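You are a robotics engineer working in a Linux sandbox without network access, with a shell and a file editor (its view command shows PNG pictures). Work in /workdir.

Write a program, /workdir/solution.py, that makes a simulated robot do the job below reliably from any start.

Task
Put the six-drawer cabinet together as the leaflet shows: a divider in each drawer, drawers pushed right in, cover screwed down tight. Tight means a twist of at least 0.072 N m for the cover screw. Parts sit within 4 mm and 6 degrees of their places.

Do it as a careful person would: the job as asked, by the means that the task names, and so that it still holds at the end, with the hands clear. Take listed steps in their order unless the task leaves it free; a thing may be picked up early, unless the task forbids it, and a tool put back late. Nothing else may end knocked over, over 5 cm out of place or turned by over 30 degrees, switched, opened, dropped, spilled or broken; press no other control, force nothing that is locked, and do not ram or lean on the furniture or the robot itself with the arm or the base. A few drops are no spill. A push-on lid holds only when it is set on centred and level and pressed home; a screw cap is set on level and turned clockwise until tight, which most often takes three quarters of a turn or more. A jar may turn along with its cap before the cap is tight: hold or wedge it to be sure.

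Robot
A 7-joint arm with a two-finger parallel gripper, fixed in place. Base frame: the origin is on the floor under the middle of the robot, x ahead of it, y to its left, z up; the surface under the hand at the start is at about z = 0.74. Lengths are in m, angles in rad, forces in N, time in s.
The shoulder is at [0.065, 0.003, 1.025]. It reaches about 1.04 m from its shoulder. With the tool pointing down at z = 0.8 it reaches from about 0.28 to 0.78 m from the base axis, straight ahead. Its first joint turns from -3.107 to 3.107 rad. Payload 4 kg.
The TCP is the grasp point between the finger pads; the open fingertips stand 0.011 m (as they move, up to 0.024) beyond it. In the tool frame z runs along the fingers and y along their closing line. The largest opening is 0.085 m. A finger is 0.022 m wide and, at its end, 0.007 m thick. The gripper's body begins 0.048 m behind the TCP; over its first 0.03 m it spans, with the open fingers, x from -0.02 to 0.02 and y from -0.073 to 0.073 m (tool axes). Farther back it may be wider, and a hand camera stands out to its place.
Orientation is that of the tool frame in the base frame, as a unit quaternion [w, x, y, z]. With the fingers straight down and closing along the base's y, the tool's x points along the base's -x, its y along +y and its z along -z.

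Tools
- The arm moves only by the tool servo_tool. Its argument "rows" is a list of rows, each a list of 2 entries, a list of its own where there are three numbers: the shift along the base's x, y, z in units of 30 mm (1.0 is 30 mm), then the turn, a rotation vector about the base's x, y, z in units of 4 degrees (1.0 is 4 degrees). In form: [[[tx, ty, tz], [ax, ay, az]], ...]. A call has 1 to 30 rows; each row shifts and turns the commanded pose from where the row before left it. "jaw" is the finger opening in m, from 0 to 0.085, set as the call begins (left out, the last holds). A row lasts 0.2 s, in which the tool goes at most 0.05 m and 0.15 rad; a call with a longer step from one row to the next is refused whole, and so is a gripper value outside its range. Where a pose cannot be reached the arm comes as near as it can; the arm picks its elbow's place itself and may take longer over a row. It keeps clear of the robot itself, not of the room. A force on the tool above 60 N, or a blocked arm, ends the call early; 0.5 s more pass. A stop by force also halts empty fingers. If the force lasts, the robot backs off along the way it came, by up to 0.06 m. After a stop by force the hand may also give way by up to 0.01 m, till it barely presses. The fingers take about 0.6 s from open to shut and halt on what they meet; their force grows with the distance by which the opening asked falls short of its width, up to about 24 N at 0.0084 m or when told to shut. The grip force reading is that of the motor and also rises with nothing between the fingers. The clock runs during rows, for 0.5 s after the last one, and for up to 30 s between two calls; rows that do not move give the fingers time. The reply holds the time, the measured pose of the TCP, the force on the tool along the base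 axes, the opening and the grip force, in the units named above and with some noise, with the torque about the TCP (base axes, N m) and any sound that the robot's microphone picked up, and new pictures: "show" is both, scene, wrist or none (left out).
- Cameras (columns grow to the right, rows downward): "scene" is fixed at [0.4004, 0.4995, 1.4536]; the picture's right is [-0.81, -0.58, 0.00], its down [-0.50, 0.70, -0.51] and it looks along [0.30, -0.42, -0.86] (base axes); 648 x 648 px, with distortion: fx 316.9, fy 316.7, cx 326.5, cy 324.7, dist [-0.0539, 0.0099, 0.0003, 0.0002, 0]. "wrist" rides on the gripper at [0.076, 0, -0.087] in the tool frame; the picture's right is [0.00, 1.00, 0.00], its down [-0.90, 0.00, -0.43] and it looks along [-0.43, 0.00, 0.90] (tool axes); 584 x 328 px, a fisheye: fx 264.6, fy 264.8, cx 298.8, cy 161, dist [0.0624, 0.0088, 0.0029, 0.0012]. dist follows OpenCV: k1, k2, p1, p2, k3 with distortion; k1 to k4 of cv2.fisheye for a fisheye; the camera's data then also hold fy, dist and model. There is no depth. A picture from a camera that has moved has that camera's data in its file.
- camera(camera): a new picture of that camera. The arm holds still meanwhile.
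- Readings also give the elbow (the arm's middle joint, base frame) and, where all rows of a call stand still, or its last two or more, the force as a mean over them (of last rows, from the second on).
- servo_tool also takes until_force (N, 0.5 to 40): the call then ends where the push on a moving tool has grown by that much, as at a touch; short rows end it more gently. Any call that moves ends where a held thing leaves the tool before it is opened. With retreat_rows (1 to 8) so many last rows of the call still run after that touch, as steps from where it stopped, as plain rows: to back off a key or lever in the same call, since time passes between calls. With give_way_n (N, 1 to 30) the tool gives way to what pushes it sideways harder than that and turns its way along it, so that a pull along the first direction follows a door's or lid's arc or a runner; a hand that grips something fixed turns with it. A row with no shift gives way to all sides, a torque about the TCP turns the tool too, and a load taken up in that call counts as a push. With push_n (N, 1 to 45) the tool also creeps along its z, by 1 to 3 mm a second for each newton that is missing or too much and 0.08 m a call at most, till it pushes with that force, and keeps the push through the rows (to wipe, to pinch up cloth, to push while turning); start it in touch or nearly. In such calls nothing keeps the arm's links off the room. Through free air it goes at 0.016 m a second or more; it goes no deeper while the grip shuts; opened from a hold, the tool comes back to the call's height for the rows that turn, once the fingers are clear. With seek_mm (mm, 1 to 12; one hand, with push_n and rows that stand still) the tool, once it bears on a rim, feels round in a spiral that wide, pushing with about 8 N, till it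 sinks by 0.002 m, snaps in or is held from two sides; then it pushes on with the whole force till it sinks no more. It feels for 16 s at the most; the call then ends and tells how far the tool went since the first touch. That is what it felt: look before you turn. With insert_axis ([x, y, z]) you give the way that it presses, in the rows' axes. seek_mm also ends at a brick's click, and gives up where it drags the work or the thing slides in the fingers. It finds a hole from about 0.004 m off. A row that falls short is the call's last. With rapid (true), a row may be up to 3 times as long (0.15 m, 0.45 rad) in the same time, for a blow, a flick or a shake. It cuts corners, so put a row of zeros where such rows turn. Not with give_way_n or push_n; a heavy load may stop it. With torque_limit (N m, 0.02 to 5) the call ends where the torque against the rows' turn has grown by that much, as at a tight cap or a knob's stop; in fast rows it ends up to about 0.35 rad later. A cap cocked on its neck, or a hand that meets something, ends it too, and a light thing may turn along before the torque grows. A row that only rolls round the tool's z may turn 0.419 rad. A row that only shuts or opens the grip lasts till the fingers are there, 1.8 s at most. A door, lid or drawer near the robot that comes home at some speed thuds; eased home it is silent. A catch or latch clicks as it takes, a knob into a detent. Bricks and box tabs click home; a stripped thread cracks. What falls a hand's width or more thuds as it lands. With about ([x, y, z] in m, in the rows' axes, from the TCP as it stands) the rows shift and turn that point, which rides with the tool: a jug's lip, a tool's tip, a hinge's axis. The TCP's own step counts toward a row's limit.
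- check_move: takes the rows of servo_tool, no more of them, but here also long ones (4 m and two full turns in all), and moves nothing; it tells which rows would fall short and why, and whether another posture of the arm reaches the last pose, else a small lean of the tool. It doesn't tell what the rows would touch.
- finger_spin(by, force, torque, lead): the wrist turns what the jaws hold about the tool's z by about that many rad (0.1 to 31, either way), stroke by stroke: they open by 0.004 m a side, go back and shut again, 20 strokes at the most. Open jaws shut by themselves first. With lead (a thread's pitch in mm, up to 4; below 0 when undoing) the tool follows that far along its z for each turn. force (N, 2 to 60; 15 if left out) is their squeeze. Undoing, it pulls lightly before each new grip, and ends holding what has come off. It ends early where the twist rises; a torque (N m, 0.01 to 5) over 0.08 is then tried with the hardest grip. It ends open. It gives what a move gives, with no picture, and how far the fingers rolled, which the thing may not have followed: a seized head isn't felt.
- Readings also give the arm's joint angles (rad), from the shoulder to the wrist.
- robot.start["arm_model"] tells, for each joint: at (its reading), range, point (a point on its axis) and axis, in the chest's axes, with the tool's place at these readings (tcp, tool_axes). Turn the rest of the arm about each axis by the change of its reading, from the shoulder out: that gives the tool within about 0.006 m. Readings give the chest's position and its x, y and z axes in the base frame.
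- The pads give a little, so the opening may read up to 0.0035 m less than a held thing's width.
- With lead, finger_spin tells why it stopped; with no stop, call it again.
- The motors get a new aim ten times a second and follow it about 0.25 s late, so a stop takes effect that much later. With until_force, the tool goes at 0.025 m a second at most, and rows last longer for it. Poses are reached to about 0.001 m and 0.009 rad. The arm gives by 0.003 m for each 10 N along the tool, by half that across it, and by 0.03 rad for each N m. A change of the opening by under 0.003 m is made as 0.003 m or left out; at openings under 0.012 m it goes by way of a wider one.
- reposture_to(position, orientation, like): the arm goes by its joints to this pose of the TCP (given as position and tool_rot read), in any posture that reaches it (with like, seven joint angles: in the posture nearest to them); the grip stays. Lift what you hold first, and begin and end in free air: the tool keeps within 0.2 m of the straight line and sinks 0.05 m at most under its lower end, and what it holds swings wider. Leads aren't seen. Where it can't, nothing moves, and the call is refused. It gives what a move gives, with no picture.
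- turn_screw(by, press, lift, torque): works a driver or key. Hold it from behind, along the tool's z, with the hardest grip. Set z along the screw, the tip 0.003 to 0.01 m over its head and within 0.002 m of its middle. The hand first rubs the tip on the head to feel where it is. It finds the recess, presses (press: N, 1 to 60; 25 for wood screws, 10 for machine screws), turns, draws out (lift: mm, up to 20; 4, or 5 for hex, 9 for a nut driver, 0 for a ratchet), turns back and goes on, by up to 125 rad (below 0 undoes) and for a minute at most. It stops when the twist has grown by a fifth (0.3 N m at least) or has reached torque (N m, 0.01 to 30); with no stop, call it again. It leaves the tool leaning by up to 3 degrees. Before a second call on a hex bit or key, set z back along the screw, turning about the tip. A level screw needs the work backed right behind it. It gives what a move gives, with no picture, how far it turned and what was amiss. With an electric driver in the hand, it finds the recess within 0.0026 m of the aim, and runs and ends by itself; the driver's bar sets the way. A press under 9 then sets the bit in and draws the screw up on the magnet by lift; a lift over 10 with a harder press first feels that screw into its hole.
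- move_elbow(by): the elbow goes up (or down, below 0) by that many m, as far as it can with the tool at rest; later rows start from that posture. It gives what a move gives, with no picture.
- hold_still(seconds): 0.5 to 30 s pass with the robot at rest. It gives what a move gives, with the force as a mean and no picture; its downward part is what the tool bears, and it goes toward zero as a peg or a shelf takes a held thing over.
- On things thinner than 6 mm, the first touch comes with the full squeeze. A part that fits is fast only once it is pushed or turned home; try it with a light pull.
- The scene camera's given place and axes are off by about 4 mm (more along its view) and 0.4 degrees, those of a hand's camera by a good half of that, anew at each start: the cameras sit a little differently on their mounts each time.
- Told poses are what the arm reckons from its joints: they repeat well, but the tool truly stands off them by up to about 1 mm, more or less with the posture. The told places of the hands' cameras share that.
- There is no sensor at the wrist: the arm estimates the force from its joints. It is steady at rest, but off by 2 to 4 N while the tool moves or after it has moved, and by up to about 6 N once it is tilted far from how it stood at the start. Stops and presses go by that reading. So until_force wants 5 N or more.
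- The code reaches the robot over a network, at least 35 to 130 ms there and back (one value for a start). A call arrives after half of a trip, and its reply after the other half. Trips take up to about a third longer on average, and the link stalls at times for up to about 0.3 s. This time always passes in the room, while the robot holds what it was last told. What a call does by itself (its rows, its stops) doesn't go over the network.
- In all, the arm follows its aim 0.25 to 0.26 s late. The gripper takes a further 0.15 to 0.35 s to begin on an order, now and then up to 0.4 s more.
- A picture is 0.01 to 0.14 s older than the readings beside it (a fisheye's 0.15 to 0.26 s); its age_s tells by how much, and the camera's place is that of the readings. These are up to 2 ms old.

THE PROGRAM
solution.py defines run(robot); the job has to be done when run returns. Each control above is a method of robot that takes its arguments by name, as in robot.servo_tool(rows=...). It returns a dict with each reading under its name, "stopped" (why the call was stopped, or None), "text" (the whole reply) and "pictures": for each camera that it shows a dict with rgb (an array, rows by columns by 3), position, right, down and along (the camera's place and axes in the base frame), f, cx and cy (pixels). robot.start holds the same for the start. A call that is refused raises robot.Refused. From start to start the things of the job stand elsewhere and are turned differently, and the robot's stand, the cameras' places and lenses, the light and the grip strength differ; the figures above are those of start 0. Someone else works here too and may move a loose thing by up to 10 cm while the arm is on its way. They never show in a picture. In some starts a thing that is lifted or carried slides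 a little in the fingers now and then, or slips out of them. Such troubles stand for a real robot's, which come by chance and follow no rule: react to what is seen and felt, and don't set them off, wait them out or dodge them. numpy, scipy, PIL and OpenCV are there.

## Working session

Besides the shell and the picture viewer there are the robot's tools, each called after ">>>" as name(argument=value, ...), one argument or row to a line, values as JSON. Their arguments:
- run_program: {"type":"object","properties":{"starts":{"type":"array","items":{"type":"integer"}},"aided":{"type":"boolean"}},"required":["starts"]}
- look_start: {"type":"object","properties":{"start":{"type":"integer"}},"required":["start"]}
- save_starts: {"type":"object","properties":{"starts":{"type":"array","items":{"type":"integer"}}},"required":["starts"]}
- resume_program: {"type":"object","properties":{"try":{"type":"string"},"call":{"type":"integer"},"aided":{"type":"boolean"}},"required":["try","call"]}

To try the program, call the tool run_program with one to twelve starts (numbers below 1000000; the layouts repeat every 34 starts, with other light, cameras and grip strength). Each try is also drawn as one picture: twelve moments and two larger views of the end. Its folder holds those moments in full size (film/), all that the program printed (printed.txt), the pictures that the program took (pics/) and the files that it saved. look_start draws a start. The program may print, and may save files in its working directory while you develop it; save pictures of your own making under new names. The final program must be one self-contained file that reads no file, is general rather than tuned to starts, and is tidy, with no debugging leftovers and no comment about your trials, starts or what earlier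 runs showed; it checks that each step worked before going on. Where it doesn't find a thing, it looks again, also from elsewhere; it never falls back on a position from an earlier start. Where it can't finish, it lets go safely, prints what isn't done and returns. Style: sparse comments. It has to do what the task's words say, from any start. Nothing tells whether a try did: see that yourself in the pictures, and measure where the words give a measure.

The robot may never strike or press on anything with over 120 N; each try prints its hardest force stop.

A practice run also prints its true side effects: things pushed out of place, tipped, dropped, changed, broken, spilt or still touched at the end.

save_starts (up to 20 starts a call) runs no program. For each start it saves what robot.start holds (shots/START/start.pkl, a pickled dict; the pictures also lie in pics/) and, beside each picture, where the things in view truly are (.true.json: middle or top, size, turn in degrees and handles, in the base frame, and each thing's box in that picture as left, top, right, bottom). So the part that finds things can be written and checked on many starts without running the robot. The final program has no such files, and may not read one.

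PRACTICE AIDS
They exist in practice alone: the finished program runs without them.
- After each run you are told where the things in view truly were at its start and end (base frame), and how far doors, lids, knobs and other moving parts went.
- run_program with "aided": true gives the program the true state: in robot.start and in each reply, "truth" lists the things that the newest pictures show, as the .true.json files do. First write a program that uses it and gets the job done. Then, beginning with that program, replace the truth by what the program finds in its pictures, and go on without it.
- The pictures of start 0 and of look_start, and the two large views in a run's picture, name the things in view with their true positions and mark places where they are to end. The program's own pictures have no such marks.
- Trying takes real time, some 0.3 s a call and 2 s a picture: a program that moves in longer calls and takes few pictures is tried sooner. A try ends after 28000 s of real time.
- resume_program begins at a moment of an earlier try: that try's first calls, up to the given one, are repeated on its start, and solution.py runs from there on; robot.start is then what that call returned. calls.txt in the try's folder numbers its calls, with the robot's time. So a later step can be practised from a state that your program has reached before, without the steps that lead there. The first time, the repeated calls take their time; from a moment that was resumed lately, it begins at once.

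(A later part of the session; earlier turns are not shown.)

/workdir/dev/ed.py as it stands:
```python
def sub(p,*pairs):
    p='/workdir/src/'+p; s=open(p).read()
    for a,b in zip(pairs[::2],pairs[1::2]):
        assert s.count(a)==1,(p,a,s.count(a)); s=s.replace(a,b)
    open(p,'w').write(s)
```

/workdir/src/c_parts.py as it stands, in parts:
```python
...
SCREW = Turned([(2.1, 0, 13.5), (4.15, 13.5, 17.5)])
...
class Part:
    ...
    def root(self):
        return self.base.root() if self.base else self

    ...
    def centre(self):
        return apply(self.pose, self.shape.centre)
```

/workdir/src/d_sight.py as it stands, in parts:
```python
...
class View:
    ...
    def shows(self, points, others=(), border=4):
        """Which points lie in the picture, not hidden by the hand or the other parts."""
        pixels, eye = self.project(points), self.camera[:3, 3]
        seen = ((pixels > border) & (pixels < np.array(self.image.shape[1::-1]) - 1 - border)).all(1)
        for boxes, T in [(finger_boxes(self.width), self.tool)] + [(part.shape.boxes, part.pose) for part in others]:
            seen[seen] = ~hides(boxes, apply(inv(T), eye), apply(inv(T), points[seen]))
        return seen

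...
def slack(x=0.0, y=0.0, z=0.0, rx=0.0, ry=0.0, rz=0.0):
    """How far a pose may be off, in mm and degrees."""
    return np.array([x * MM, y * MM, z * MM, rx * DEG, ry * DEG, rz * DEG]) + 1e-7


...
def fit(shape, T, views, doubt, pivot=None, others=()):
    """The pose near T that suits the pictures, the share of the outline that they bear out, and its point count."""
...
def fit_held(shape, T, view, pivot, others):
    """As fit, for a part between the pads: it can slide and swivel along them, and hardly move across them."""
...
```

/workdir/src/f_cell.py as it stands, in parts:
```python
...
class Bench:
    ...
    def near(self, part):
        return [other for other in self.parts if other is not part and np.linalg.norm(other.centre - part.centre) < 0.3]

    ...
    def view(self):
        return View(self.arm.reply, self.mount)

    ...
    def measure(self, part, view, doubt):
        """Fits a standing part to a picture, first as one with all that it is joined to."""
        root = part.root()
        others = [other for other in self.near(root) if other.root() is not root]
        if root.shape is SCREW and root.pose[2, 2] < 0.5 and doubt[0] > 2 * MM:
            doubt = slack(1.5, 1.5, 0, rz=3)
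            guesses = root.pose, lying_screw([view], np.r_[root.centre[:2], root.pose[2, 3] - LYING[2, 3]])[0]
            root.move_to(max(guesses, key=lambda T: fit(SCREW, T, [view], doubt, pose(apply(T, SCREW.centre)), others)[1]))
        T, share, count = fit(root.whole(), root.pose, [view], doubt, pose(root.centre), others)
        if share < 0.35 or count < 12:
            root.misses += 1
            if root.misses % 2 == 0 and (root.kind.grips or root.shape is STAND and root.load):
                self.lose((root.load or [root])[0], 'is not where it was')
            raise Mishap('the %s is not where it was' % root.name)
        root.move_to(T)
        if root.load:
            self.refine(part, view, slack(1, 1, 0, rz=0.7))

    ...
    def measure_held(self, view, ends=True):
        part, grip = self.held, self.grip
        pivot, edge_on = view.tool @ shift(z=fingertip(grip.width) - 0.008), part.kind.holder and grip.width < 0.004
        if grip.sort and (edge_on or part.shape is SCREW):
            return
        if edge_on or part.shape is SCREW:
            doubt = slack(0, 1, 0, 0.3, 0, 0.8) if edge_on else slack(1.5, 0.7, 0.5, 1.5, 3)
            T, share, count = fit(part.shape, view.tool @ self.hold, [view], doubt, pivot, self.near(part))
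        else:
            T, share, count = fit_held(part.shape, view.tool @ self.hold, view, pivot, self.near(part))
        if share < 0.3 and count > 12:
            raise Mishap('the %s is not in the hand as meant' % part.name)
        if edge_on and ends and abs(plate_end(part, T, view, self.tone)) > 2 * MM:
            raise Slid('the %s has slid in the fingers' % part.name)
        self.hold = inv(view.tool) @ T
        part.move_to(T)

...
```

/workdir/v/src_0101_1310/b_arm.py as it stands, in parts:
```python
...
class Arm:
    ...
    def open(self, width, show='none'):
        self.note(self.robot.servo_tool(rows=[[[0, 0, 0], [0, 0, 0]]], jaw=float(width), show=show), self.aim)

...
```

```bash
cd /workdir && python - <<'E'
exec(open('dev/ed.py').read())
sub('f_cell.py',
"""        if edge_on or part.shape is SCREW:
            doubt = slack(0, 1, 0, 0.3, 0, 0.8) if edge_on else slack(1.5, 0.7, 0.5, 1.5, 3)
            T, share, count = fit(part.shape, view.tool @ self.hold, [view], doubt, pivot, self.near(part))
        else:
            T, share, count = fit_held(part.shape, view.tool @ self.hold, view, pivot, self.near(part))
""",
"""        T, others = view.tool @ self.hold, self.near(part)
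        if edge_on:
            T, share, count = fit(part.shape, T, [view], slack(0, 1, 0, 0.3, 0, 0.8), pivot, others)
        elif part.shape is SCREW:
            close, wide = (fit(SCREW, T, [view], slack(x, 0.7, 0.5, 1.5, 3), pivot, others) for x in (1.5, 5))
            T, share, count = wide if wide[1] > close[1] + 0.15 else close
        else:
            T, share, count = fit_held(part.shape, T, view, pivot, others)
""",
"""        others = [other for other in self.near(root) if other.root() is not root]
        if root.shape is SCREW and root.pose""",
"""        others = [other for other in self.near(root) if other.root() is not root]
        if root.shape is SCREW and not view.shows(root.centre[None], others)[0]:
            return
        if root.shape is SCREW and root.pose""")
E
cat src/a_geom.py src/b_arm.py; awk 'length>125{print FILENAME": "FNR": "length}' src/*.py | wc -l
```

```text
"""Assembles the six-drawer cabinet: parts are located by fitting box models to the wrist camera's pictures."""
import copy
import functools
import itertools

import cv2
import numpy as np
from numpy.linalg import inv
from scipy import ndimage
from scipy.spatial import cKDTree
from scipy.spatial.transform import Rotation

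MM = 1e-3
DEG = np.pi / 180
UP = np.array([0.0, 0.0, 1.0])


# ---------------------------------------------------------------- poses (4 x 4 matrices)

def pose(at=(0, 0, 0), axes=None):
    T = np.eye(4)
    T[:3, 3] = at
    if axes is not None:
        T[:3, :3] = axes
    return T


def shift(x=0.0, y=0.0, z=0.0):
    return pose((x, y, z))


def turn(x=0.0, y=0.0, z=0.0):
    return pose(axes=cv2.Rodrigues(np.array([x, y, z], float))[0])


def flat(x, y, z, yaw):
    return shift(x, y, z) @ turn(z=yaw)


def apply(T, points):
    return np.asarray(points) @ T[:3, :3].T + T[:3, 3]


def rotvec(T):
    return Rotation.from_matrix(T[:3, :3]).as_rotvec()


def yaw_of(T):
    return np.arctan2(T[1, 0] - T[0, 1], T[0, 0] + T[1, 1])


def wrap(angle):
    return (angle + np.pi) % (2 * np.pi) - np.pi


def unit(v):
    return v / np.maximum(np.linalg.norm(v, axis=-1, keepdims=True), 1e-12)


def gap(A, B):
    """Distance and angle between two poses."""
    return np.linalg.norm(A[:3, 3] - B[:3, 3]), np.linalg.norm(rotvec(inv(A) @ B))


def nudge(T, step, pivot):
    """T shifted by step[:3] and turned by step[3:], both in the axes of the pose pivot."""
    return pivot @ pose(step[:3]) @ turn(*step[3:]) @ inv(pivot) @ T


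DOWN, ABOUT = turn(y=np.pi), turn(z=np.pi)
MOUNT = pose((0.0756, 0.0, -0.0868), np.array([[0, -0.90260, -0.43048], [1, 0, 0], [0, -0.43048, 0.90260]]))


# ---------------------------------------------------------------- shapes

class Shape:
    """Boxes (x0, x1, y0, y1, z0, z1) and level rings (x, y, z, radius) in mm, with points along their edges."""

    def __init__(self, boxes, rings=(), hidden=(), step=2.5):
        drawn = np.sort(np.array(boxes, float).reshape(-1, 3, 2), axis=2) * MM
        self.boxes = np.concatenate([drawn, np.sort(np.array(hidden, float).reshape(-1, 3, 2), axis=2) * MM])
        self.low, self.high = self.boxes[:, :, 0].min(0), self.boxes[:, :, 1].max(0)
        self.centre = (self.low + self.high) / 2
        points, tangents = [], []
        for box, axis in itertools.product(drawn, range(3)):
            length = box[axis, 1] - box[axis, 0]
            if length < 4 * MM and len(drawn) > 1:
                continue
            spots = np.linspace(0.4, 0.6, 7) if length < 4 * MM else np.linspace(0, 1, max(3, int(length / step / MM) + 1))[1:-1]
            a, b = np.delete(np.eye(3), axis, 0)
            for i, j in itertools.product((0, 1), repeat=2):
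                line = np.outer(box[axis, 0] + length * spots, np.eye(3)[axis])
                line += a * (box[:, i] @ a) + b * (box[:, j] @ b)
                filled = [inside(self.boxes, line + 5e-5 * (u * a + v * b)) for u in (-1, 1) for v in (-1, 1)]
                line = line[np.sum(filled, 0) % 2 == 1]
                points.append(line)
                tangents.append(np.tile(np.eye(3)[axis] * length, (len(line), 1)))
        for x, y, z, radius in rings:
            t = np.arange(12) * np.pi / 6
            points.append(np.c_[x + radius * np.cos(t), y + radius * np.sin(t), z + 0 * t] * MM)
            tangents.append(np.c_[-np.sin(t), np.cos(t), 0 * t] * radius * MM)
        self.points, self.tangents = np.concatenate(points), np.concatenate(tangents)
        self.corners = np.array(list(itertools.product(*zip(self.low, self.high))))
        self.skin = np.concatenate([self.points] + [list(itertools.product(*box)) for box in self.boxes])

    def covers(self, points, margin=0.0):
        return ((points[:, :2] > self.low[:2] - margin) & (points[:, :2] < self.high[:2] + margin)).all(1)

    def apart(self, A, B):
        """How far the corners at one pose are from those at another, whichever way round."""
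        return cKDTree(apply(A, self.corners)).query(apply(B, self.corners))[0].max()

    def outline(self, eye):
        """The edge points in sight of the eye, with tangents as long as the edges run straight."""
        seen = ~hides(self.boxes, eye, self.points)
        return self.points[seen], self.tangents[seen]

    def only(self, chosen):
        part = copy.copy(self)
        part.points, part.tangents = self.points[chosen], self.tangents[chosen]
        return part

    def bearing(self, shape, T):
        """The shape together with another that stands square on it."""
        both, T = copy.copy(self), pose(T[:3, 3], np.round(T[:3, :3]))
        boxes = np.sort(apply(T, shape.boxes.transpose(0, 2, 1)).transpose(0, 2, 1), axis=2)
        both.boxes, both.points = np.concatenate([self.boxes, boxes]), np.concatenate([self.points, apply(T, shape.points)])
        both.tangents = np.concatenate([self.tangents, shape.tangents @ T[:3, :3].T])
        return both

    def marks(self):
        """The shape with only those edges that tell its front from its back."""
        return self.only(cKDTree(self.points * [-1, -1, 1]).query(self.points)[0] > 1.8 * MM)


class Turned(Shape):
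    """Cylinders (radius, z0, z1 in mm) about the z axis."""

    def __init__(self, cylinders):
        super().__init__([[-0.7 * r, 0.7 * r, -0.7 * r, 0.7 * r, z0, z1] for r, z0, z1 in cylinders])
        self.cylinders = np.array(cylinders) * MM

    def outline(self, eye):
        t = np.arctan2(eye[1], eye[0]) + np.arange(24) * np.pi / 12
        out, along = np.c_[np.cos(t), np.sin(t), 0 * t], np.c_[-np.sin(t), np.cos(t), 0 * t]
        points, tangents = [], []
        for radius, z0, z1 in self.cylinders:
            for z, faced in ((z0, eye[2] < z0), (z1, eye[2] > z1)):
                rim = np.flatnonzero((out @ eye > 0) != faced)[::1 + (radius < 3 * MM)]
                points.append(radius * out[rim] + z * UP)
                tangents.append(radius * along[rim])
            for side in out[[6, 18]]:
                points.append(radius * side + np.arange(z0 + MM, z1 - MM / 2, MM)[:, None] * UP)
                tangents.append(np.tile((z1 - z0) * UP, (len(points[-1]), 1)))
        points, tangents = np.concatenate(points), np.concatenate(tangents)
        seen = ~hides(self.boxes, eye, points) & ~hides(self.boxes, 2 * points.mean(0) - eye, points)
        return points[seen], tangents[seen]


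class Lines:
    """Straight edges (two ends in mm) and their mirror images in y, never hidden."""

    def __init__(self, ends):
        ends = np.concatenate([ends, np.array(ends) * [1, -1, 1]]) * MM
        self.points = np.concatenate([np.linspace(a, b, 6) for a, b in ends])
        self.tangents = np.repeat(ends[:, 1] - ends[:, 0], 6, 0)

    def outline(self, eye):
        return self.points, self.tangents


def inside(boxes, points, margin=0.0):
    p = points[:, None, :]
    return ((p > boxes[:, :, 0] - margin) & (p < boxes[:, :, 1] + margin)).all(2).any(1)


def hides(boxes, eye, points):
    """Which points the boxes hide from the eye."""
    hidden = np.zeros(len(points), bool)
    tried = hides(np.c_[boxes.min((0, 2)), boxes.max((0, 2))][None], eye, points) if len(boxes) > 1 else ~hidden
    ray = points[tried] - eye
    ray[ray == 0] = 1e-12
    end, slope = 1 - 3e-4 / np.linalg.norm(ray, axis=1), (1 / ray).T.copy()
    for box in boxes + [2e-5, -2e-5] - eye[:, None] if len(ray) else ():
        a, b = box[:, :1] * slope, box[:, 1:] * slope
        enter, leave = np.minimum(a, b).max(0), np.maximum(a, b).min(0)
        hidden[tried] |= (enter < leave) & (leave > 0) & (enter < end)
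    return hidden


def mirrored(items, axes='x'):
    """Boxes together with their mirror images."""
    items = [list(item) for item in items]
    for axis in axes:
        k = 2 * 'xy'.index(axis)
        items += [item[:k] + [-item[k + 1], -item[k]] + item[k + 2:] for item in items]
    return items


# ---------------------------------------------------------------- the arm

class Kinematics:
    def __init__(self, start):
        model, chest = start['arm_model'], np.array(start['chest axes'], float).T
        self.range = np.array(model['range'])
        self.points = np.array(model['point']) @ chest.T + start['chest position']
        self.axes = unit(np.array(model['axis']) @ chest.T)
        self.tool = pose(chest @ model['tcp'] + start['chest position'], chest @ np.array(model['tool_axes']).T)
        self.shoulder = np.r_[self.points[0, :2], self.points[1, 2]]
        self.hand = np.linalg.norm(self.tool[:3, 3] - self.points[5])
        self.span = np.linalg.norm(self.points[[3, 5]] - [self.shoulder, self.points[3]], axis=1).sum()

    def polar(self, p):
        d = p[:2] - self.shoulder[:2]
        return np.hypot(*d), np.arctan2(d[1], d[0])

    def spare(self, T):
        """How much farther the arm could stretch at this pose."""
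        return self.span - np.linalg.norm(T[:3, 3] - self.hand * T[:3, 2] - self.shoulder)

    def joints(self, T):
        """Joint angles for a pose, with the elbow up."""
        wrist = T[:3, 3] - self.hand * T[:3, 2]
        radius, bearing = self.polar(wrist)
        upper = np.linalg.norm(self.points[3] - self.shoulder)
        fore = self.span - upper
        d = min(np.linalg.norm(wrist - self.shoulder), self.span - 1e-4)
        elbow = np.arccos(np.clip((d * d - upper ** 2 - fore ** 2) / (2 * upper * fore), -1, 1))
        lift = np.arctan2(radius, wrist[2] - self.shoulder[2]) - np.arctan2(fore * np.sin(elbow), upper + fore * np.cos(elbow))
        R = inv(turn(z=bearing) @ turn(y=lift + elbow)) @ T @ turn(z=np.pi)
        return np.array([bearing, lift, 0, elbow, -np.arctan2(R[1, 2], R[0, 2]),
                         np.arccos(np.clip(R[2, 2], -1, 1)), -np.arctan2(R[2, 1], -R[2, 0])])

    def winding(self, T):
        """How far the tool is turned about its own axis, counted on beyond a half turn."""
        q = self.joints(T)
        back = np.pi * np.round(q[4] / np.pi) * (q[5] < 0.5)
        return q[0] + (q[4] - back) * np.cos(q[5]) + wrap(q[6] + back)

    def strain(self, T):
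        """Grows from zero as a pose nears the arm's limits; over 1 it is hardly within reach."""
        q = self.joints(T)
        margin = np.minimum(q - self.range[:, 0], self.range[:, 1] - q)
        return max(0, 1 - (self.spare(T) - 0.008) / 0.03, 1 - margin[[1, 3, 5]].min() / 0.25, 1.1 - margin[6] / 0.6,
                   1.5 - q[5] / 0.35, (abs(q[4]) - 1.4) / 0.6)


def lean_and_yaw(T):
    """A tool's orientation as a yaw from DOWN and a lean that follows it."""
    axis = np.cross(-UP, T[:3, 2])
    lean = unit(axis) * np.arctan2(np.linalg.norm(axis), -T[2, 2])
    return lean, yaw_of(turn(*-lean) @ T @ DOWN)


def tool_pose(at, yaw, lean=(0, 0, 0)):
    return pose(at) @ turn(*lean) @ turn(z=yaw) @ DOWN


class Arm:
    def __init__(self, robot):
        self.robot, self.kin, self.path = robot, Kinematics(robot.start), []
        self.note(robot.start)

    def note(self, reply, aim=None, free=False):
        """Takes in a reply. Rows go on from the commanded pose, which the measured one scatters about."""
        w, x, y, z = reply['tool_rot']
        self.tool = pose(reply['position'], Rotation.from_quat([x, y, z, w]).as_matrix())
        if aim is None or reply['stopped'] or gap(aim, self.tool)[0] > 6 * MM or gap(aim, self.tool)[1] > 3 * DEG:
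            self.aim, self.readings = self.tool, 1
        elif not free:
            self.aim = aim
        else:
            self.readings = min(self.readings + 1, 6)
            self.aim = nudge(aim, np.r_[apply(inv(aim), self.tool[:3, 3]), rotvec(inv(aim) @ self.tool)] / self.readings, aim)
        self.joints, self.force = np.array(reply['joint angles']), np.array(reply['force'])
        self.width, self.stopped, self.reply = reply['width'], reply['stopped'], reply
        return reply

    def between(self, A, B, pace, spin):
        """Poses on the way from A to B; the wrist turns the way that its last joint allows."""
        (lean_a, yaw_a), (lean_b, yaw_b) = lean_and_yaw(A), lean_and_yaw(B)
        sweep = wrap(yaw_b - yaw_a)
        if abs(sweep) > 0.3:
            needed = self.kin.winding(B) - self.kin.winding(A)
            if gap(A, self.aim)[1] < DEG:
                needed -= 2 * np.pi * np.round((self.joints[6] - self.kin.joints(A)[6]) / (2 * np.pi))
            sweep = needed + wrap(sweep - needed)
        count = int(max(np.linalg.norm(B[:3, 3] - A[:3, 3]) / pace,
                        np.hypot(sweep, np.linalg.norm(lean_b - lean_a)) / spin)) + 1
        return [tool_pose(A[:3, 3] + t * (B[:3, 3] - A[:3, 3]), yaw_a + t * sweep, lean_a + t * (lean_b - lean_a))
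                for t in np.arange(1, count + 1) / count]

    def move(self, *goals, pace=0.04, spin=0.11, rest=0, show='none', **options):
        """Goes through the poses in straight lines; False if the arm was stopped on the way."""
        path = [self.aim]
        for goal in goals:
            path += self.between(path[-1], goal, pace, spin)
        self.path = path = path + path[-1:] * rest
        rows = [[((B[:3, 3] - A[:3, 3]) / 0.03).tolist(), (rotvec(B @ inv(A)) / (4 * DEG)).tolist()]
                for A, B in zip(path, path[1:])]
        for i in range(0, len(rows), 30):
            reply = self.robot.servo_tool(rows=rows[i:i + 30], show=show if i + 30 >= len(rows) else 'none', **options)
            end = path[min(i + 30, len(rows))]
            self.note(reply, end, bool(goals) and 'until_force' not in options)
            if not self.stopped and (gap(end, self.tool)[0] > 8 * MM or gap(end, self.tool)[1] > 4 * DEG):
                self.stopped = 'it fell short'
            if self.stopped:
                return False
        return True

    def way_back(self):
        """The last few poses that the tool has passed, the latest first."""
        passed = np.argmin([np.dot(gap(T, self.tool), (1, 0.2)) for T in self.path])
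        return self.path[max(0, passed - 4):passed][::-1]

    def settle(self, goal, points, tolerance):
        """The joints move in small jumps: eases the pose on till points that ride with the tool stand near their aims."""
        for _ in range(10):
            if np.linalg.norm((apply(goal, points) - apply(self.tool, points))[:, :2], axis=1).max() < tolerance:
                break
            step = np.r_[apply(inv(self.tool), goal[:3, 3]), rotvec(inv(self.tool) @ goal)]
            self.move(nudge(self.aim, 0.3 * step, self.aim))

    def reposture(self, T):
        x, y, z, w = Rotation.from_matrix(T[:3, :3]).as_quat().tolist()
        self.note(self.robot.reposture_to(position=T[:3, 3].tolist(), orientation=[w, x, y, z],
                                          like=self.kin.joints(T).tolist()))

    def open(self, width, show='none'):
        self.note(self.robot.servo_tool(rows=[[[0, 0, 0], [0, 0, 0]]], jaw=float(width), show=show), self.aim)

    def within_reach(self, T):
        """The pose, drawn toward the shoulder as far as the arm needs."""
        while self.kin.polar(T[:3, 3])[0] > 0.2 and (self.kin.spare(T) < 0.012 or self.kin.joints(T)[5] > self.kin.range[5, 1] - 0.08):
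            T = pose(0.004 * unit((self.kin.shoulder - T[:3, 3]) * [1, 1, 0])) @ T
        return T

    def route(self, goal, rise):
        """Poses that lead up, round the shoulder and over to the goal; rise tells how far a pose is too low."""
        def raised(T):
            return self.within_reach(shift(z=max(0, rise(T))) @ T)

        above = [raised(self.aim), raised(goal)]
        (radius_a, bearing_a), (radius_b, bearing_b) = (self.kin.polar(T[:3, 3]) for T in above)
        steps = self.between(*above, 0.03, 0.1)
        for i, T in enumerate(steps[:-1], 1):
            t = i / len(steps)
            radius = radius_a + t * (radius_b - radius_a)
            radius -= max(0, radius - 0.55) * min(1, abs(bearing_b - bearing_a) / 0.6) * np.sin(np.pi * t)
            bearing = bearing_a + t * (bearing_b - bearing_a)
            T[:2, 3] = self.kin.shoulder[:2] + radius * np.array([np.cos(bearing), np.sin(bearing)])
        return above[:1] + [raised(T) for T in steps] + [goal]
42
```

```bash
cd /workdir && cat src/c_parts.py src/e_map.py
```

```text
# ---------------------------------------------------------------- the parts (mm, origin at the middle of the foot)

BAYS = (-0.057, 0.0, 0.057)
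DRAWER_HOME = -0.0003
SLIGHT = range(-20, 21, 10)
SLOTS = [(i - 2.5) * 34 for i in range(6)]
LANDS = [-102.6] + [y + side for y in SLOTS for side in (-2.2, 2.2)] + [102.6]

FRAME = Shape([[-100, 100, -57.8, 57.8, 4, 15.6]]
              + mirrored([[87.9, 100, -57.8, 57.8, 15.6, 88], [84.25, 87.9, -54.5, 48.5, 15.6, 49.8],
                          [27.2, 29.9, -53.75, 48.3, 15.6, 49.8]])
              + mirrored([[84.25, 87.9, 54.5, 57.8, 15.6, 88]], 'xy'),
              rings=[(x, 0, 88, 2.67) for x in (-94, 94)], hidden=mirrored([[92, 96, 38, 42, 88, 92]], 'xy'))
COVER = Shape([[-100, 100, -58, 58, 2, 7]], rings=[(x, y, 7, 2.65) for x in (-94, 94) for y in (-40, 0, 40)],
              hidden=[[-52, 52, -6, 6, 7, 44], [-80, 80, -45, 45, 0, 2]])
SHELF = Shape([[-87, 87, -51, 51, 0, 3.5]] + mirrored([[27.2, 29.9, -51, 51, 3.5, 36.8], [84.4, 87, -51, 51, 3.5, 36.8]]))
PANEL = Shape([[-87, 87, -1.8, 1.8, 0, 71]], step=5)
STAND = Shape([[-70, 70, -19.8, 19.8, 0, 5]] + mirrored([[-70, 70, 2.2, 19.8, 5, 20]], 'y'))
DRAWER = Shape([[-26, 26, -50, 50, 0, 3.3], [-11, 11, -63, -50, 4, 13.5]] + mirrored([[23.4, 26, -50, 50, 3.3, 32]])
               + mirrored([[-23.4, 23.4, 47.4, 50, 3.3, 32]], 'y'), hidden=mirrored([[20.5, 23.4, 2, 4.5, 3.3, 30]], 'xy'))
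DIVIDER = Shape([[-22.5, 22.5, -1.5, 1.5, 0, 27]], step=3)
RACK = Shape([[-29.8, 29.8, -102.6, 102.6, 0, 5], [-29.8, 29.8, 102.6, 145, 0, 12.9]]
             + [[-29.8, 29.8, a, b, 5, 13.6] for a, b in zip(LANDS[::2], LANDS[1::2])])
SCREW = Turned([(2.1, 0, 13.5), (4.15, 13.5, 17.5)])
HEAD = Turned([(4.15, 0, 0)])
PADS = Lines([[(-10.9, 42.6, -22), (-10.9, 42.6, 5)], [(-6, 42.6, 11), (6, 42.6, 11)], [(11, 45.5, 7.3), (11, 48, 7.3)],
              [(11, 44.1, -22), (11, 44.1, 5)], [(11, 49.2, -22), (11, 49.2, 5)], [(11, 45.5, -26.4), (11, 48, -26.4)]])


def fingertip(width):
    """How far the fingertips stand beyond the TCP."""
    return 0.0242 - 0.05715 * (1 - np.sqrt(1 - (width / 0.1143 - 0.087) ** 2))


def finger_boxes(width):
    half, tip = width * 500, fingertip(width) / MM
    boxes = mirrored([[-11.5, 11.5, half - 0.5, half + 8, tip - 38, tip + 0.5],
                      [-14, 14, half + 2, half + 17, tip - 48, tip - 22],
                      [-20, 20, 0.6 * half, half + 30, -48, tip - 42]], 'y') + [[-22, 22, -73, 73, -80, -48]]
    return np.array(boxes).reshape(-1, 3, 2) * MM


@functools.cache
def hand(width):
    """Boxes round the fingers, the gripper's body, the camera and the wrist, and points all over them."""
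    rear = np.array([[-42, 42, -48, 48, -170, -85], [42, 102, -40, 40, -130, -78], [-42, 42, -42, 42, -350, -190]])
    boxes = np.concatenate([finger_boxes(width), rear.reshape(-1, 3, 2) * MM])
    spots = [[np.linspace(a, b, 2 + int((b - a) / (0.007 - 0.12 * min(0, box[2, 1])))) for a, b in box] for box in boxes]
    return boxes, np.concatenate([list(itertools.product(*axes)) for axes in spots])


def contacts(shape, T, width, margins):
    """For each margin, how many points of a shape and of the hand, at pose T in its frame, are that near the other."""
    boxes, points = hand(width)
    points = apply(T, points)
    points = points[inside(np.c_[shape.low, shape.high][None], points, 0.015)]
    edges = apply(inv(T), shape.skin) if len(points) else points
    return np.array([inside(shape.boxes, points, margin).sum() + inside(boxes, edges, margin).sum() for margin in margins])


class Grip:
    """A pinch: the fingertips' pose in a part's frame, the thickness there, and what speaks against it."""

    def __init__(self, tip, width, cost, sort=None):
        self.width, self.opening, self.cost, self.sort = width, min(width + 0.015, 0.085), cost, sort
        self.pose = tip @ shift(z=-fingertip(width))

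    def suits(self, place, floor):
        """Whether the hand comes from above and clears the floor when the part has this pose."""
        T = place @ self.pose
        return T[2, 2] < -0.4 and (hand(self.width)[1] @ T[2, :3]).min() + T[2, 3] > floor - 0.7 * MM


def grips(at, yaws, thick, leans=(0,)):
    """Pinches from above with the fingertips at a point (mm), leaning about the closing line."""
    return [Grip(flat(*np.array(at) * MM, yaw * DEG) @ turn(y=lean * DEG) @ DOWN, thick * MM, abs(lean) / 25)
            for yaw in yaws for lean in leans]


def off_middle(z, thick, offset):
    """Pinches on a long part, moved toward one end so that the camera has that end in sight."""
    return [grips((side * offset(lean), 0, z), [90 + side * 90], thick, [lean])[0] for side in (-1, 1) for lean in SLIGHT]


@functools.cache
def pinches(kind):
    """Grips from all round across each of a kind's bars: deep, shallow, or with the tips flush with a far face."""
    found = []
    for bar, (axis, box, *skew) in enumerate(kind.bars):
        box, frame = np.reshape(box, (3, 2)) * MM, turn(z=sum(skew) * DEG) @ kind.bar_frame
        across, *plane = np.roll(np.eye(3), -'xyz'.index(axis), 0)
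        half, plane = np.ptp(box, axis=1) / 2, np.array(plane)
        face = np.array(list(itertools.product(np.arange(-29, 30, 2) / 30, repeat=2))) @ (plane * half)
        for angle in range(0, 360, 15):
            z = np.array([np.cos(angle * DEG), np.sin(angle * DEG)]) @ plane
            x = np.cross(across, z)
            for side in np.linspace(-1, 1, 11) * max((face @ x).max(), 0.018):
                strip = face[np.abs(face @ x - side) < 0.0105] @ z
                if not len(strip):
                    continue
                flush = [(abs(n) @ half - 0.0003 - side * (n @ x) - 0.011 * abs(n @ x)) / (n @ z)
                         for n in np.r_[plane, -plane] if n @ z > 0.3]
                for depth in {round(min(d, strip.min() + 0.016), 4) for d in flush + [1, strip.min() + 0.007]}:
                    area = np.sum(strip < depth) * np.prod(plane @ half) / (15 * MM) ** 2
                    tip = pose(box.mean(1) + side * x + depth * z, np.c_[x, across, z])
                    lever = np.linalg.norm(plane @ (tip[:3, 3] - apply(frame, kind.shape.centre)))
                    for back in (0, 1) if area > 3 else ():
                        cost = 1.2 / np.sqrt(area) + kind.heft * lever + abs(sum(skew)) / 150
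                        found.append(Grip(inv(frame) @ tip @ turn(z=back * np.pi), 2 * half @ across, cost, (bar, angle, back)))
    return [grip for grip in found if kind.shape is SCREW
            or not any(contacts(kind.shape, grip.pose, width, [0]) for width in (grip.opening, grip.width + 0.0015))]


def resting(shape, *turns, sunk=0.0):
    """The shape after each of these turns (degrees about x and y), on the level z = 0 with its centre over the origin."""
    turns = [turn(x * DEG, y * DEG) for x, y in turns]
    return [shift(*-apply(R, shape.centre)[:2], -apply(R, shape.corners)[:, 2].min() - sunk) @ R for R in turns]


class Kind:
    """What a part looks like from above, how it is held to fit it, where else it can be pinched, and how it can rest.

    The stances come in ranks, the proper one first; those that are sunk stand in a slot of the holder.
    """

    def __init__(self, shape, colour, levels=(), holds=(), bars=(), stances=None, even=True, holder=None, heft=6):
        self.shape, self.colour, self.levels, self.grips, self.bars = shape, colour, levels, holds, bars
        self.even, self.holder, self.heft = even, holder, heft
        self.foot = shape.boxes[0] if shape is DRAWER else np.c_[shape.low, shape.high]
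        self.stances = stances or [[np.eye(4)]]
        self.bar_frame = LYING if shape is SCREW else np.eye(4)


def drawer_kind(colour):
    bars = [('x', [-26, 26, -50, 50, 0, 32]), ('z', [-26, 26, -50, 50, 0, 32]), ('x', [-11, 11, -63, -50, 4, 13.5])]
    bars += [('x', wall) for wall in mirrored([[23.4, 26, -50, 50, 0, 32]])]
    bars += [('y', wall) for wall in mirrored([[-26, 26, 47.4, 50, 0, 32]], 'y')]
    return Kind(DRAWER, colour, (0.003, 0.028), grips((0, -48.7, 18), (0, 180), 2.6), bars,
                [[np.eye(4)], resting(DRAWER, (0, 90), (0, -90), (-90, 0)), resting(DRAWER, (180, 0))], even=False)


LYING = shift(-0.0087, 0, 0.0021) @ turn(y=81 * DEG)
KINDS = {
    'frame': Kind(FRAME, 'teal', (0.015, 0.045), bars=[('x', [-29.9, 29.9, -40, 40, 15.6, 49.8])], even=False, heft=40),
    'cover': Kind(COVER, 'teal', (0.005,), off_middle(26, 12, lambda lean: 8 - 0.4 * lean),
                  [('y', [-50, 50, -6, 6, 20, 44]), ('z', [-100, 100, -58, 58, 2, 7])], heft=15),
    'blue drawer': drawer_kind('blue'),
    'yellow drawer': drawer_kind('yellow'),
    'rack': Kind(RACK, 'wood', (0.003, 0.015), even=False),
    'stand': Kind(STAND, 'wood', (0.003, 0.015)),
    'shelf': Kind(SHELF, 'grey', (0.003, 0.015), grips((0, 0, 15), (90, 270), 59.8, SLIGHT),
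                  [('x', [a, b, -51, 51, 0, 36.8]) for a, b in ((-29.9, 29.9), (27.2, 29.9), (-29.9, -27.2), (84.4, 87), (-87, -84.4))],
                  [[np.eye(4)], resting(SHELF, (90, 0), (-90, 0)), resting(SHELF, (180, 0))], heft=12),
    'back panel': Kind(PANEL, 'wood', (), off_middle(48, 3.6, lambda lean: max(0, 22 + 2.1 * lean)),
                       [(axis, [-87, 87, -1.8, 1.8, 0, 71]) for axis in 'yz'],
                       [resting(PANEL, (0, 0), (180, 0), sunk=0.014), resting(PANEL, (0, 90), (0, -90), sunk=0.014),
                        resting(PANEL, (90, 0), (-90, 0))], holder='stand', heft=12),
    'divider': Kind(DIVIDER, 'grey', (), grips((0, 0, 13), (0, 180), 3), [(axis, [-22.5, 22.5, -1.5, 1.5, 0, 27]) for axis in 'xyz'],
                    [resting(DIVIDER, (0, 0), (180, 0), sunk=0.0055), resting(DIVIDER, (90, 0), (-90, 0))], holder='rack'),
    # A lying screw is taken by its head between the pads' corners, which leaves its tip free.
    'screw': Kind(SCREW, 'grey', (), grips((0, 0, 12.5), range(0, 360, 30), 8.5) + grips((-6.7, 0, 10.6), [0], 8.5, [-18]),
                  [('y', [4, 9, -4.25, 4.25, 0, 6.5])] + [('y', [-4, 4, -8.5, 8.5, 0, 4.2], skew) for skew in (-35, 35, -60, 60)],
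                  [[LYING]]),
}
SEATS = {'stand': [shift(z=0.005)], 'rack': [shift(0, y * MM, 0.005) for y in SLOTS]}
TOPS = {'stand': 0.02, 'rack': 0.0136, 'cover': 0.007}


class Part:
    def __init__(self, name, place=np.eye(4), base=None):
        self.name, self.kind, self.shape, self.pose = name, KINDS[name], KINDS[name].shape, place
        self.base, self.load = None, []
        self.fallen, self.misses, self.tries = False, 0, []
        self.rest_on(base)

    def move_to(self, place):
        for part in self.load:
            part.move_to(place @ inv(self.pose) @ part.pose)
        self.pose = place

    def rest_on(self, base):
        if self.base:
            self.base.load.remove(self)
        self.base = base
        if base:
            base.load.append(self)

    def root(self):
        return self.base.root() if self.base else self

    def family(self):
        return [self] + [part for rider in self.load for part in rider.family()]

    def whole(self):
        shape = self.shape
        for part in self.family()[1:]:
            if part.shape is not SCREW:
                shape = shape.bearing(part.shape, inv(self.pose) @ part.pose)
        return shape

    @property
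    def fitted(self):
        return self.base is not None and self.base.name not in SEATS

    @property
    def centre(self):
        return apply(self.pose, self.shape.centre)


# ---------------------------------------------------------------- the table seen from above

CELL = 0.004
GRID = np.stack(np.meshgrid(np.arange(0, 1.15, CELL), np.arange(-0.75, 0.85, CELL), indexing='ij'), -1)


def cells_at(z):
    return np.c_[GRID.reshape(-1, 2), np.full(GRID[..., 0].size, z)]


def cells_under(points):
    cells = np.clip(np.rint((points[:, :2] - GRID[0, 0]) / CELL).astype(int), 0, np.array(GRID.shape[:2]) - 1)
    return cells[:, 0], cells[:, 1]


def footprint(shape, T, margin=0.0):
    """The cells under a shape, and within the margin of it."""
    corners = apply(T, shape.corners + margin * np.sign(shape.corners - shape.centre))
    hull = cv2.convexHull(np.int32(16 * (corners[:, :2] - GRID[0, 0]) / CELL)[:, ::-1].copy())
    return cv2.fillConvexPoly(np.zeros(GRID.shape[:2], np.uint8), hull, 1, shift=4) > 0


class Plan:
    """The colours that a set of pictures shows on levels above the table."""

    def __init__(self, views, height, table):
        self.views, self.height, self.table, self.levels = views, height, table, {}

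    def level(self, z):
        if z not in self.levels:
            points = cells_at(self.height + z)
            labels = [np.where(view.shows(points), view.colours(points, self.table), -1) for view in self.views]
            self.levels[z] = np.array(labels, np.int8).reshape(-1, *GRID.shape[:2])
        return self.levels[z]

    def share(self, colours, heights):
        """Per cell, the share of the pictures that show one of the colours; zero where none looks."""
        labels = np.concatenate([self.level(z) for z in heights])
        return np.isin(labels, [COLOURS.index(c) for c in colours]).sum(0) / np.maximum((labels >= 0).sum(0), 1)

    def top(self):
        """The cells of the table top with what stands on it: the oblong that shows most table, drawn out to the back."""
        worth = (1.5 * self.share(['table'], [0]) - 0.5) * (self.level(0) >= 0).any(0)
        grid, options = np.stack(np.mgrid[0:1.2:0.012, -0.9:0.9:0.012], -1), []
        for yaw in np.arange(-60, 61, 1.5) * DEG:
            R = turn(z=yaw)[:2, :2]
            sums = ndimage.map_coordinates(worth, ((grid @ R.T - GRID[0, 0]) / CELL).T, order=1).T.cumsum(0).cumsum(1)
            near, far = np.triu_indices(len(sums), 20)
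            bands = sums[far] - sums[near]
            gains = bands - np.minimum.accumulate(bands, axis=1)
            band, left = np.unravel_index(gains.argmax(), gains.shape)
            options.append((gains.max(), R, grid[near[band], bands[band, :left + 1].argmin()], grid[far[band], left]))
        _, R, low, high = max(options, key=lambda option: option[0])
        return ((GRID @ R > low) & (GRID @ R < high + [0.15, 0.012])).all(2)

    def bare_round(self, shape, T):
        """The share of the cells round a standing shape where the table shows."""
        return np.mean(self.share(['table'], [0])[footprint(shape, T, 0.014) & ~footprint(shape, T, 0.004)] > 0.2)

    def clutter(self, parts):
        """Points over covered table that no picture sees past, to the table or to one of the parts."""
        bare = np.any([self.share(['table'], [0]) > 0.3] + [footprint(part.shape, part.pose, 0.004) for part in parts], 0)
        space = np.stack([cells_at(self.height + z).reshape(*bare.shape, 3)[::2, ::2] for z in np.arange(0.012, 0.25, 0.012)])
        solid, sights = np.tile((self.top & ~bare)[::2, ::2], (len(space), 1, 1)), np.zeros(space.shape[:3], int)
        for view in self.views:
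            points = space[solid]
            shown = view.shows(points)
            past = shown & (view.colours(points, self.table) == 0)
            for part in parts:
                box, eye = np.c_[part.shape.low - 0.005, part.shape.high + 0.005], view.camera[:3, 3]
                ray = np.flatnonzero(shown & ~past)
                past[ray] = hides(box[None], apply(inv(part.pose), eye), apply(inv(part.pose), 9 * points[ray] - 8 * eye))
            sights[solid] += shown
            solid[solid.copy()] = ~past
        lumps = ndimage.label(solid & (sights > 1))[0]
        return cKDTree(space[(lumps > 0) & np.isin(lumps, lumps[0])])

    def oblongs(self, colours, heights, size, count):
        """The poses (up to a half turn) of the patches most like an oblong of this size and colour."""
        fill = np.float32(np.clip((self.share(colours, heights) - 0.35) / 0.5, 0, 1))
        xy = np.stack(np.meshgrid(*[np.arange(-40, 41) * CELL] * 2, indexing='ij'), -1)
        yaws, scores = np.arange(0, 180, 4) * DEG, []
        for yaw in yaws:
            out = (np.abs(xy @ turn(z=yaw)[:2, :2]) - np.array(size) / 2).max(2)
            inner, outer = np.clip(0.5 - out / CELL, 0, 1), np.clip(3.5 - out / CELL, 0, 1)
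            scores.append(cv2.filter2D(fill, -1, np.float32(inner / inner.sum() - 0.8 * (outer - inner) / (outer - inner).sum())))
        best, which, found = np.max(scores, 0) * self.top, np.argmax(scores, 0), []
        while len(found) < count and best.max() > 0.25:
            cell = np.unravel_index(best.argmax(), best.shape)
            found.append(flat(*GRID[cell], self.height, yaws[which[cell]]))
            local = (GRID - GRID[cell]) @ found[-1][:2, :2]
            best[(np.abs(local) < np.array(size) / 2 + 0.4 * min(size)).all(2)] = 0
        return found

    def strays(self, part, parts, fixtures, area):
        """Spots in the area where the part's colour shows beside the known parts, the likeliest first."""
        cells = np.argwhere((self.top & area)[::2, ::2])
        heights = self.height + np.arange(0.002, 0.14, 0.006)
        points = np.concatenate([np.c_[GRID[2 * cells[:, 0], 2 * cells[:, 1]], np.full(len(cells), z)] for z in heights])
        marks = np.maximum(evidence(self.views, points, part.kind.colour, self.table, parts) - 0.15, 0)
        marks[marks > 0] *= np.where(fixtures.query(points[marks > 0], distance_upper_bound=0.02)[0] < 1, 0.02, 1)
        field = np.zeros(GRID[::2, ::2].shape[:2] + heights.shape)
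        field[cells[:, 0], cells[:, 1]] = marks.reshape(len(heights), -1).T
        field = ndimage.gaussian_filter(field, np.linalg.norm(part.shape.high - part.shape.centre) / 0.022, mode='constant')
        peaks = np.argwhere((field == ndimage.maximum_filter(field, 5)) & (field > 0.002))
        spots = np.c_[GRID[2 * peaks[:, 0], 2 * peaks[:, 1]], heights[peaks[:, 2]]]
        return spots[np.argsort(-field[tuple(peaks.T)] / (0.02 + np.sum((spots - part.centre)[:, :2] ** 2, 1)))]

    def specks(self, colour, z, left_out):
        """Small spots on a plain ground of this colour and level, each after its clarity."""
        points, total, count = cells_at(self.height + z + 0.003), 0, 0
        for view in self.views:
            ground, odd = view.ground(17)
            odd = cv2.GaussianBlur(np.minimum(odd, 0.7), (0, 0), 1.5)
            plain = (view.shows(points) & (ground.colours(points, self.table) == COLOURS.index(colour))).reshape(left_out.shape)
            pixels = np.float32(view.project(points)).reshape(GRID.shape)
            total, count = total + plain / (cv2.remap(odd, pixels, None, cv2.INTER_LINEAR) + 0.02) ** 2, count + plain
        odd = np.where(left_out, 0.08, np.where(count > 1, np.sqrt(count / (total + 1e-6)), 0.7))
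        ring = np.abs(np.hypot(*np.mgrid[-5:6, -5:6]) - 4.7) < 0.6
        clarity = (odd / ndimage.percentile_filter(odd, 75, footprint=ring)) * (count > 1) * self.top * ~left_out
        cells = np.argwhere((clarity == ndimage.maximum_filter(clarity, 5)) & (clarity > 1.8))
        return [(clarity[i, j], np.r_[GRID[i, j], self.height + z]) for i, j in cells]
```

```bash
cd /workdir && cp -r src v/src_0101_1540 && cat src/*.py > /tmp/before.py && awk 'length>125{print FILENAME":"FNR":"length": "$0}' src/*.py; awk 'length>120' src/*.py | wc -l; which black yapf autopep8 ruff pyflakes flake8 2>/dev/null
```

```text
src/a_geom.py:89:129:             spots = np.linspace(0.4, 0.6, 7) if length < 4 * MM else np.linspace(0, 1, max(3, int(length / step / MM) + 1))[1:-1]
src/b_arm.py:32:127:         lift = np.arctan2(radius, wrist[2] - self.shoulder[2]) - np.arctan2(fore * np.sin(elbow), upper + fore * np.cos(elbow))
src/b_arm.py:77:126:             self.aim = nudge(aim, np.r_[apply(inv(aim), self.tool[:3, 3]), rotvec(inv(aim) @ self.tool)] / self.readings, aim)
src/b_arm.py:137:135:         while self.kin.polar(T[:3, 3])[0] > 0.2 and (self.kin.spare(T) < 0.012 or self.kin.joints(T)[5] > self.kin.range[5, 1] - 0.08):
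src/c_parts.py:111:128:                         found.append(Grip(inv(frame) @ tip @ turn(z=back * np.pi), 2 * half @ across, cost, (bar, angle, back)))
src/c_parts.py:154:136:                   [('x', [a, b, -51, 51, 0, 36.8]) for a, b in ((-29.9, 29.9), (27.2, 29.9), (-29.9, -27.2), (84.4, 87), (-87, -84.4))],
src/c_parts.py:160:133:     'divider': Kind(DIVIDER, 'grey', (), grips((0, 0, 13), (0, 180), 3), [(axis, [-22.5, 22.5, -1.5, 1.5, 0, 27]) for axis in 'xyz'],
src/c_parts.py:164:130:                   [('y', [4, 9, -4.25, 4.25, 0, 6.5])] + [('y', [-4, 4, -8.5, 8.5, 0, 4.2], skew) for skew in (-35, 35, -60, 60)],
src/d_sight.py:64:136:         rest = np.min([np.linalg.norm(tones[..., :2] - tint, axis=-1) for name in COLOURS if name != colour for tint in TINTS[name]], 0)
src/d_sight.py:74:142:         ridge = slope > np.maximum(1.6 * self.faint, np.maximum(*(ndimage.map_coordinates(slope, grid + k * step, order=1) for k in (-1, 1))))
src/d_sight.py:120:129:         self.worth = np.minimum(2 * np.linalg.norm(np.cross(unit(points - view.camera[:3, 3]), unit(tangents)), axis=1), 1)[keep]
src/d_sight.py:207:135:         slid, share, count = fit(shape, nudge(T, slack(z=2, ry=swivel), pivot), [view], slack(6, 0.7, 6, 0.7, 3.5, 0.7), pivot, others)
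src/d_sight.py:215:128:     points = apply(T, [[(side * (part.shape.high[0] + x), y * part.shape.high[1], 0) for y in (-0.4, 0, 0.4)] for x in offsets])
src/d_sight.py:235:133:         along, across = np.abs((xy[28:-28, 28:-28] @ turn(z=yaw)[:2, :2] - [[[[0, 0]]], [[[0.0067, 0]]]]) / MM).transpose(3, 0, 1, 2)
src/d_sight.py:256:147:         rings = apply(T, SCREW.centre) + np.arange(15, 28, 3)[:, None, None] * MM * (np.c_[np.cos(angles), np.sin(angles)] @ view.camera[:3, :2].T)
src/d_sight.py:282:126:     doubt = np.concatenate([slack(3, 3, 3, 0.3, 0.3, 0.3), [0.5 * MM]] + [slack(0.4, 0.4, 0.4, 0.04, 0.04, 0.04)] * len(views)
src/e_map.py:66:126:         space = np.stack([cells_at(self.height + z).reshape(*bare.shape, 3)[::2, ::2] for z in np.arange(0.012, 0.25, 0.012)])
src/e_map.py:89:130:             scores.append(cv2.filter2D(fill, -1, np.float32(inner / inner.sum() - 0.8 * (outer - inner) / (outer - inner).sum())))
src/e_map.py:118:128:             plain = (view.shows(points) & (ground.colours(points, self.table) == COLOURS.index(colour))).reshape(left_out.shape)
src/f_cell.py:92:130:         """The tool's pose that shows a point so many degrees above the picture's middle; swing turns it from the easiest side."""
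src/f_cell.py:142:126:             if score > 0.3 and not kind.even and kind.shape is not RACK and facing(shape, T, self.plan.views, self.parts) < 0:
src/f_cell.py:207:128:                     if facing(part.whole(), part.pose, close + self.plan.views * (part is not self.frame), self.near(part)) < 0:
src/f_cell.py:228:127:         return 3 * (hits > 0) + 0.05 * hits + 0.5 * (close > 0) + min(0.02 * close, 0.5) + 0.7 * (unknown > 0) + 0.02 * unknown
src/f_cell.py:250:128:         return [self.look(*self.route(T), jaw=0.05) for T in sorted((option[2] for option in chosen), key=self.arm.kin.winding)]
src/f_cell.py:265:126:                     costs.append((self.strain(end) + extra + grip.cost + 0.05 * abs(self.arm.kin.joints(end)[6]), grip, seat))
src/f_cell.py:280:127:                 cost += max(self.clash(T, grip.opening, part) for T in (start, start @ shift(z=-0.055), shift(z=0.05) @ start))
src/f_cell.py:337:127:         view = self.look(*self.route(self.arm.within_reach(part.pose @ grip.pose @ shift(0, aside, -0.055))), jaw=grip.opening)
src/f_cell.py:362:128:         if not self.move(goal, pace=0.002 if fine else 0.005, rest=1, until_force=8) and gap(goal, self.arm.tool)[0] > 2.5 * MM:
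src/f_cell.py:455:136:                 across = min((over(clear) @ turn(z=side * np.pi / 2) for side in (-1, 1)), key=lambda T: abs(self.arm.kin.joints(T)[6]))
src/f_cell.py:497:138:         return free & (self.workplace(0.02) & self.plan.top | self.workplace(0.15) & ndimage.binary_erosion(self.plan.top, iterations=10))
src/f_cell.py:503:143:             slots = [seat[1, 3] for seat in SEATS[holder.name] if all(gap(holder.pose @ seat, other.pose)[0] > 0.015 for other in holder.load)]
src/f_cell.py:560:136:         steps = sorted(((hindrance(step) + 0.3 * part.tries.count(i), i, step) for i, step in enumerate(steps)), key=lambda way: way[0])
src/f_cell.py:569:137:                     options.append((cost + clash + self.strain(T) + lean / 80 + 20 * np.linalg.norm((at - part.centre)[:2]), i, step, T))
src/g_job.py:34:130:             if part.kind.holder or any(gap(place @ half, part.pose)[1] < 0.1 for half in (np.eye(4), ABOUT)[:1 + part.kind.even]):
src/g_job.py:41:139:         points = apply(place, np.array([(-94, 0, 160), (94, 0, 160), (-57, -54, 145), (57, -54, 145), (-22, 52, 175), (22, 52, 175)]) * MM)
src/g_job.py:48:126:             self.fetch(self.frame, lambda place: 0 if self.roomy(place, 0.025) else 1 if self.roomy(place, 0.015) else np.inf)
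src/g_job.py:101:148:         ways = [(abs(lean) / 50, Grip(shift(0, -0.063, 0.006) @ turn(x=lean * DEG) @ shift(y=-0.011) @ flat(0, 0, 0, yaw * DEG) @ DOWN, 0, 0), None)
src/g_job.py:117:128:                 for part, doubt in [(drawer, slack(1.5, 12, 0, rz=2))] + [(part, slack(1, 1, 0, rz=1)) for part in drawer.load]:
src/g_job.py:147:142:                     plain = footprint(Shape([[-86, 86, -54, 54, 0, 9]]), part.pose) & ~footprint(Shape([[-58, 58, -12, 12, 0, 9]]), part.pose)
src/g_job.py:149:145:         for _, spot in sorted(specks, key=lambda speck: -speck[0] / (1 + sum(np.linalg.norm(speck[1] - old) < 0.01 for old in self.blanks)))[:6]:
src/g_job.py:166:129:         offsets = [(0, 7), (0, 0), (0, 0)] + [0.4 * np.sqrt(i) * np.array([np.cos(2.4 * i), np.sin(2.4 * i)]) for i in range(16)]
src/g_job.py:186:126:                 T, share, _ = fit(SCREW, T, [view], slack(2.5, 1, 0, 1.5, 5), flat(*T[:3, 3], np.arctan2(sight[1], sight[0])))
79
```

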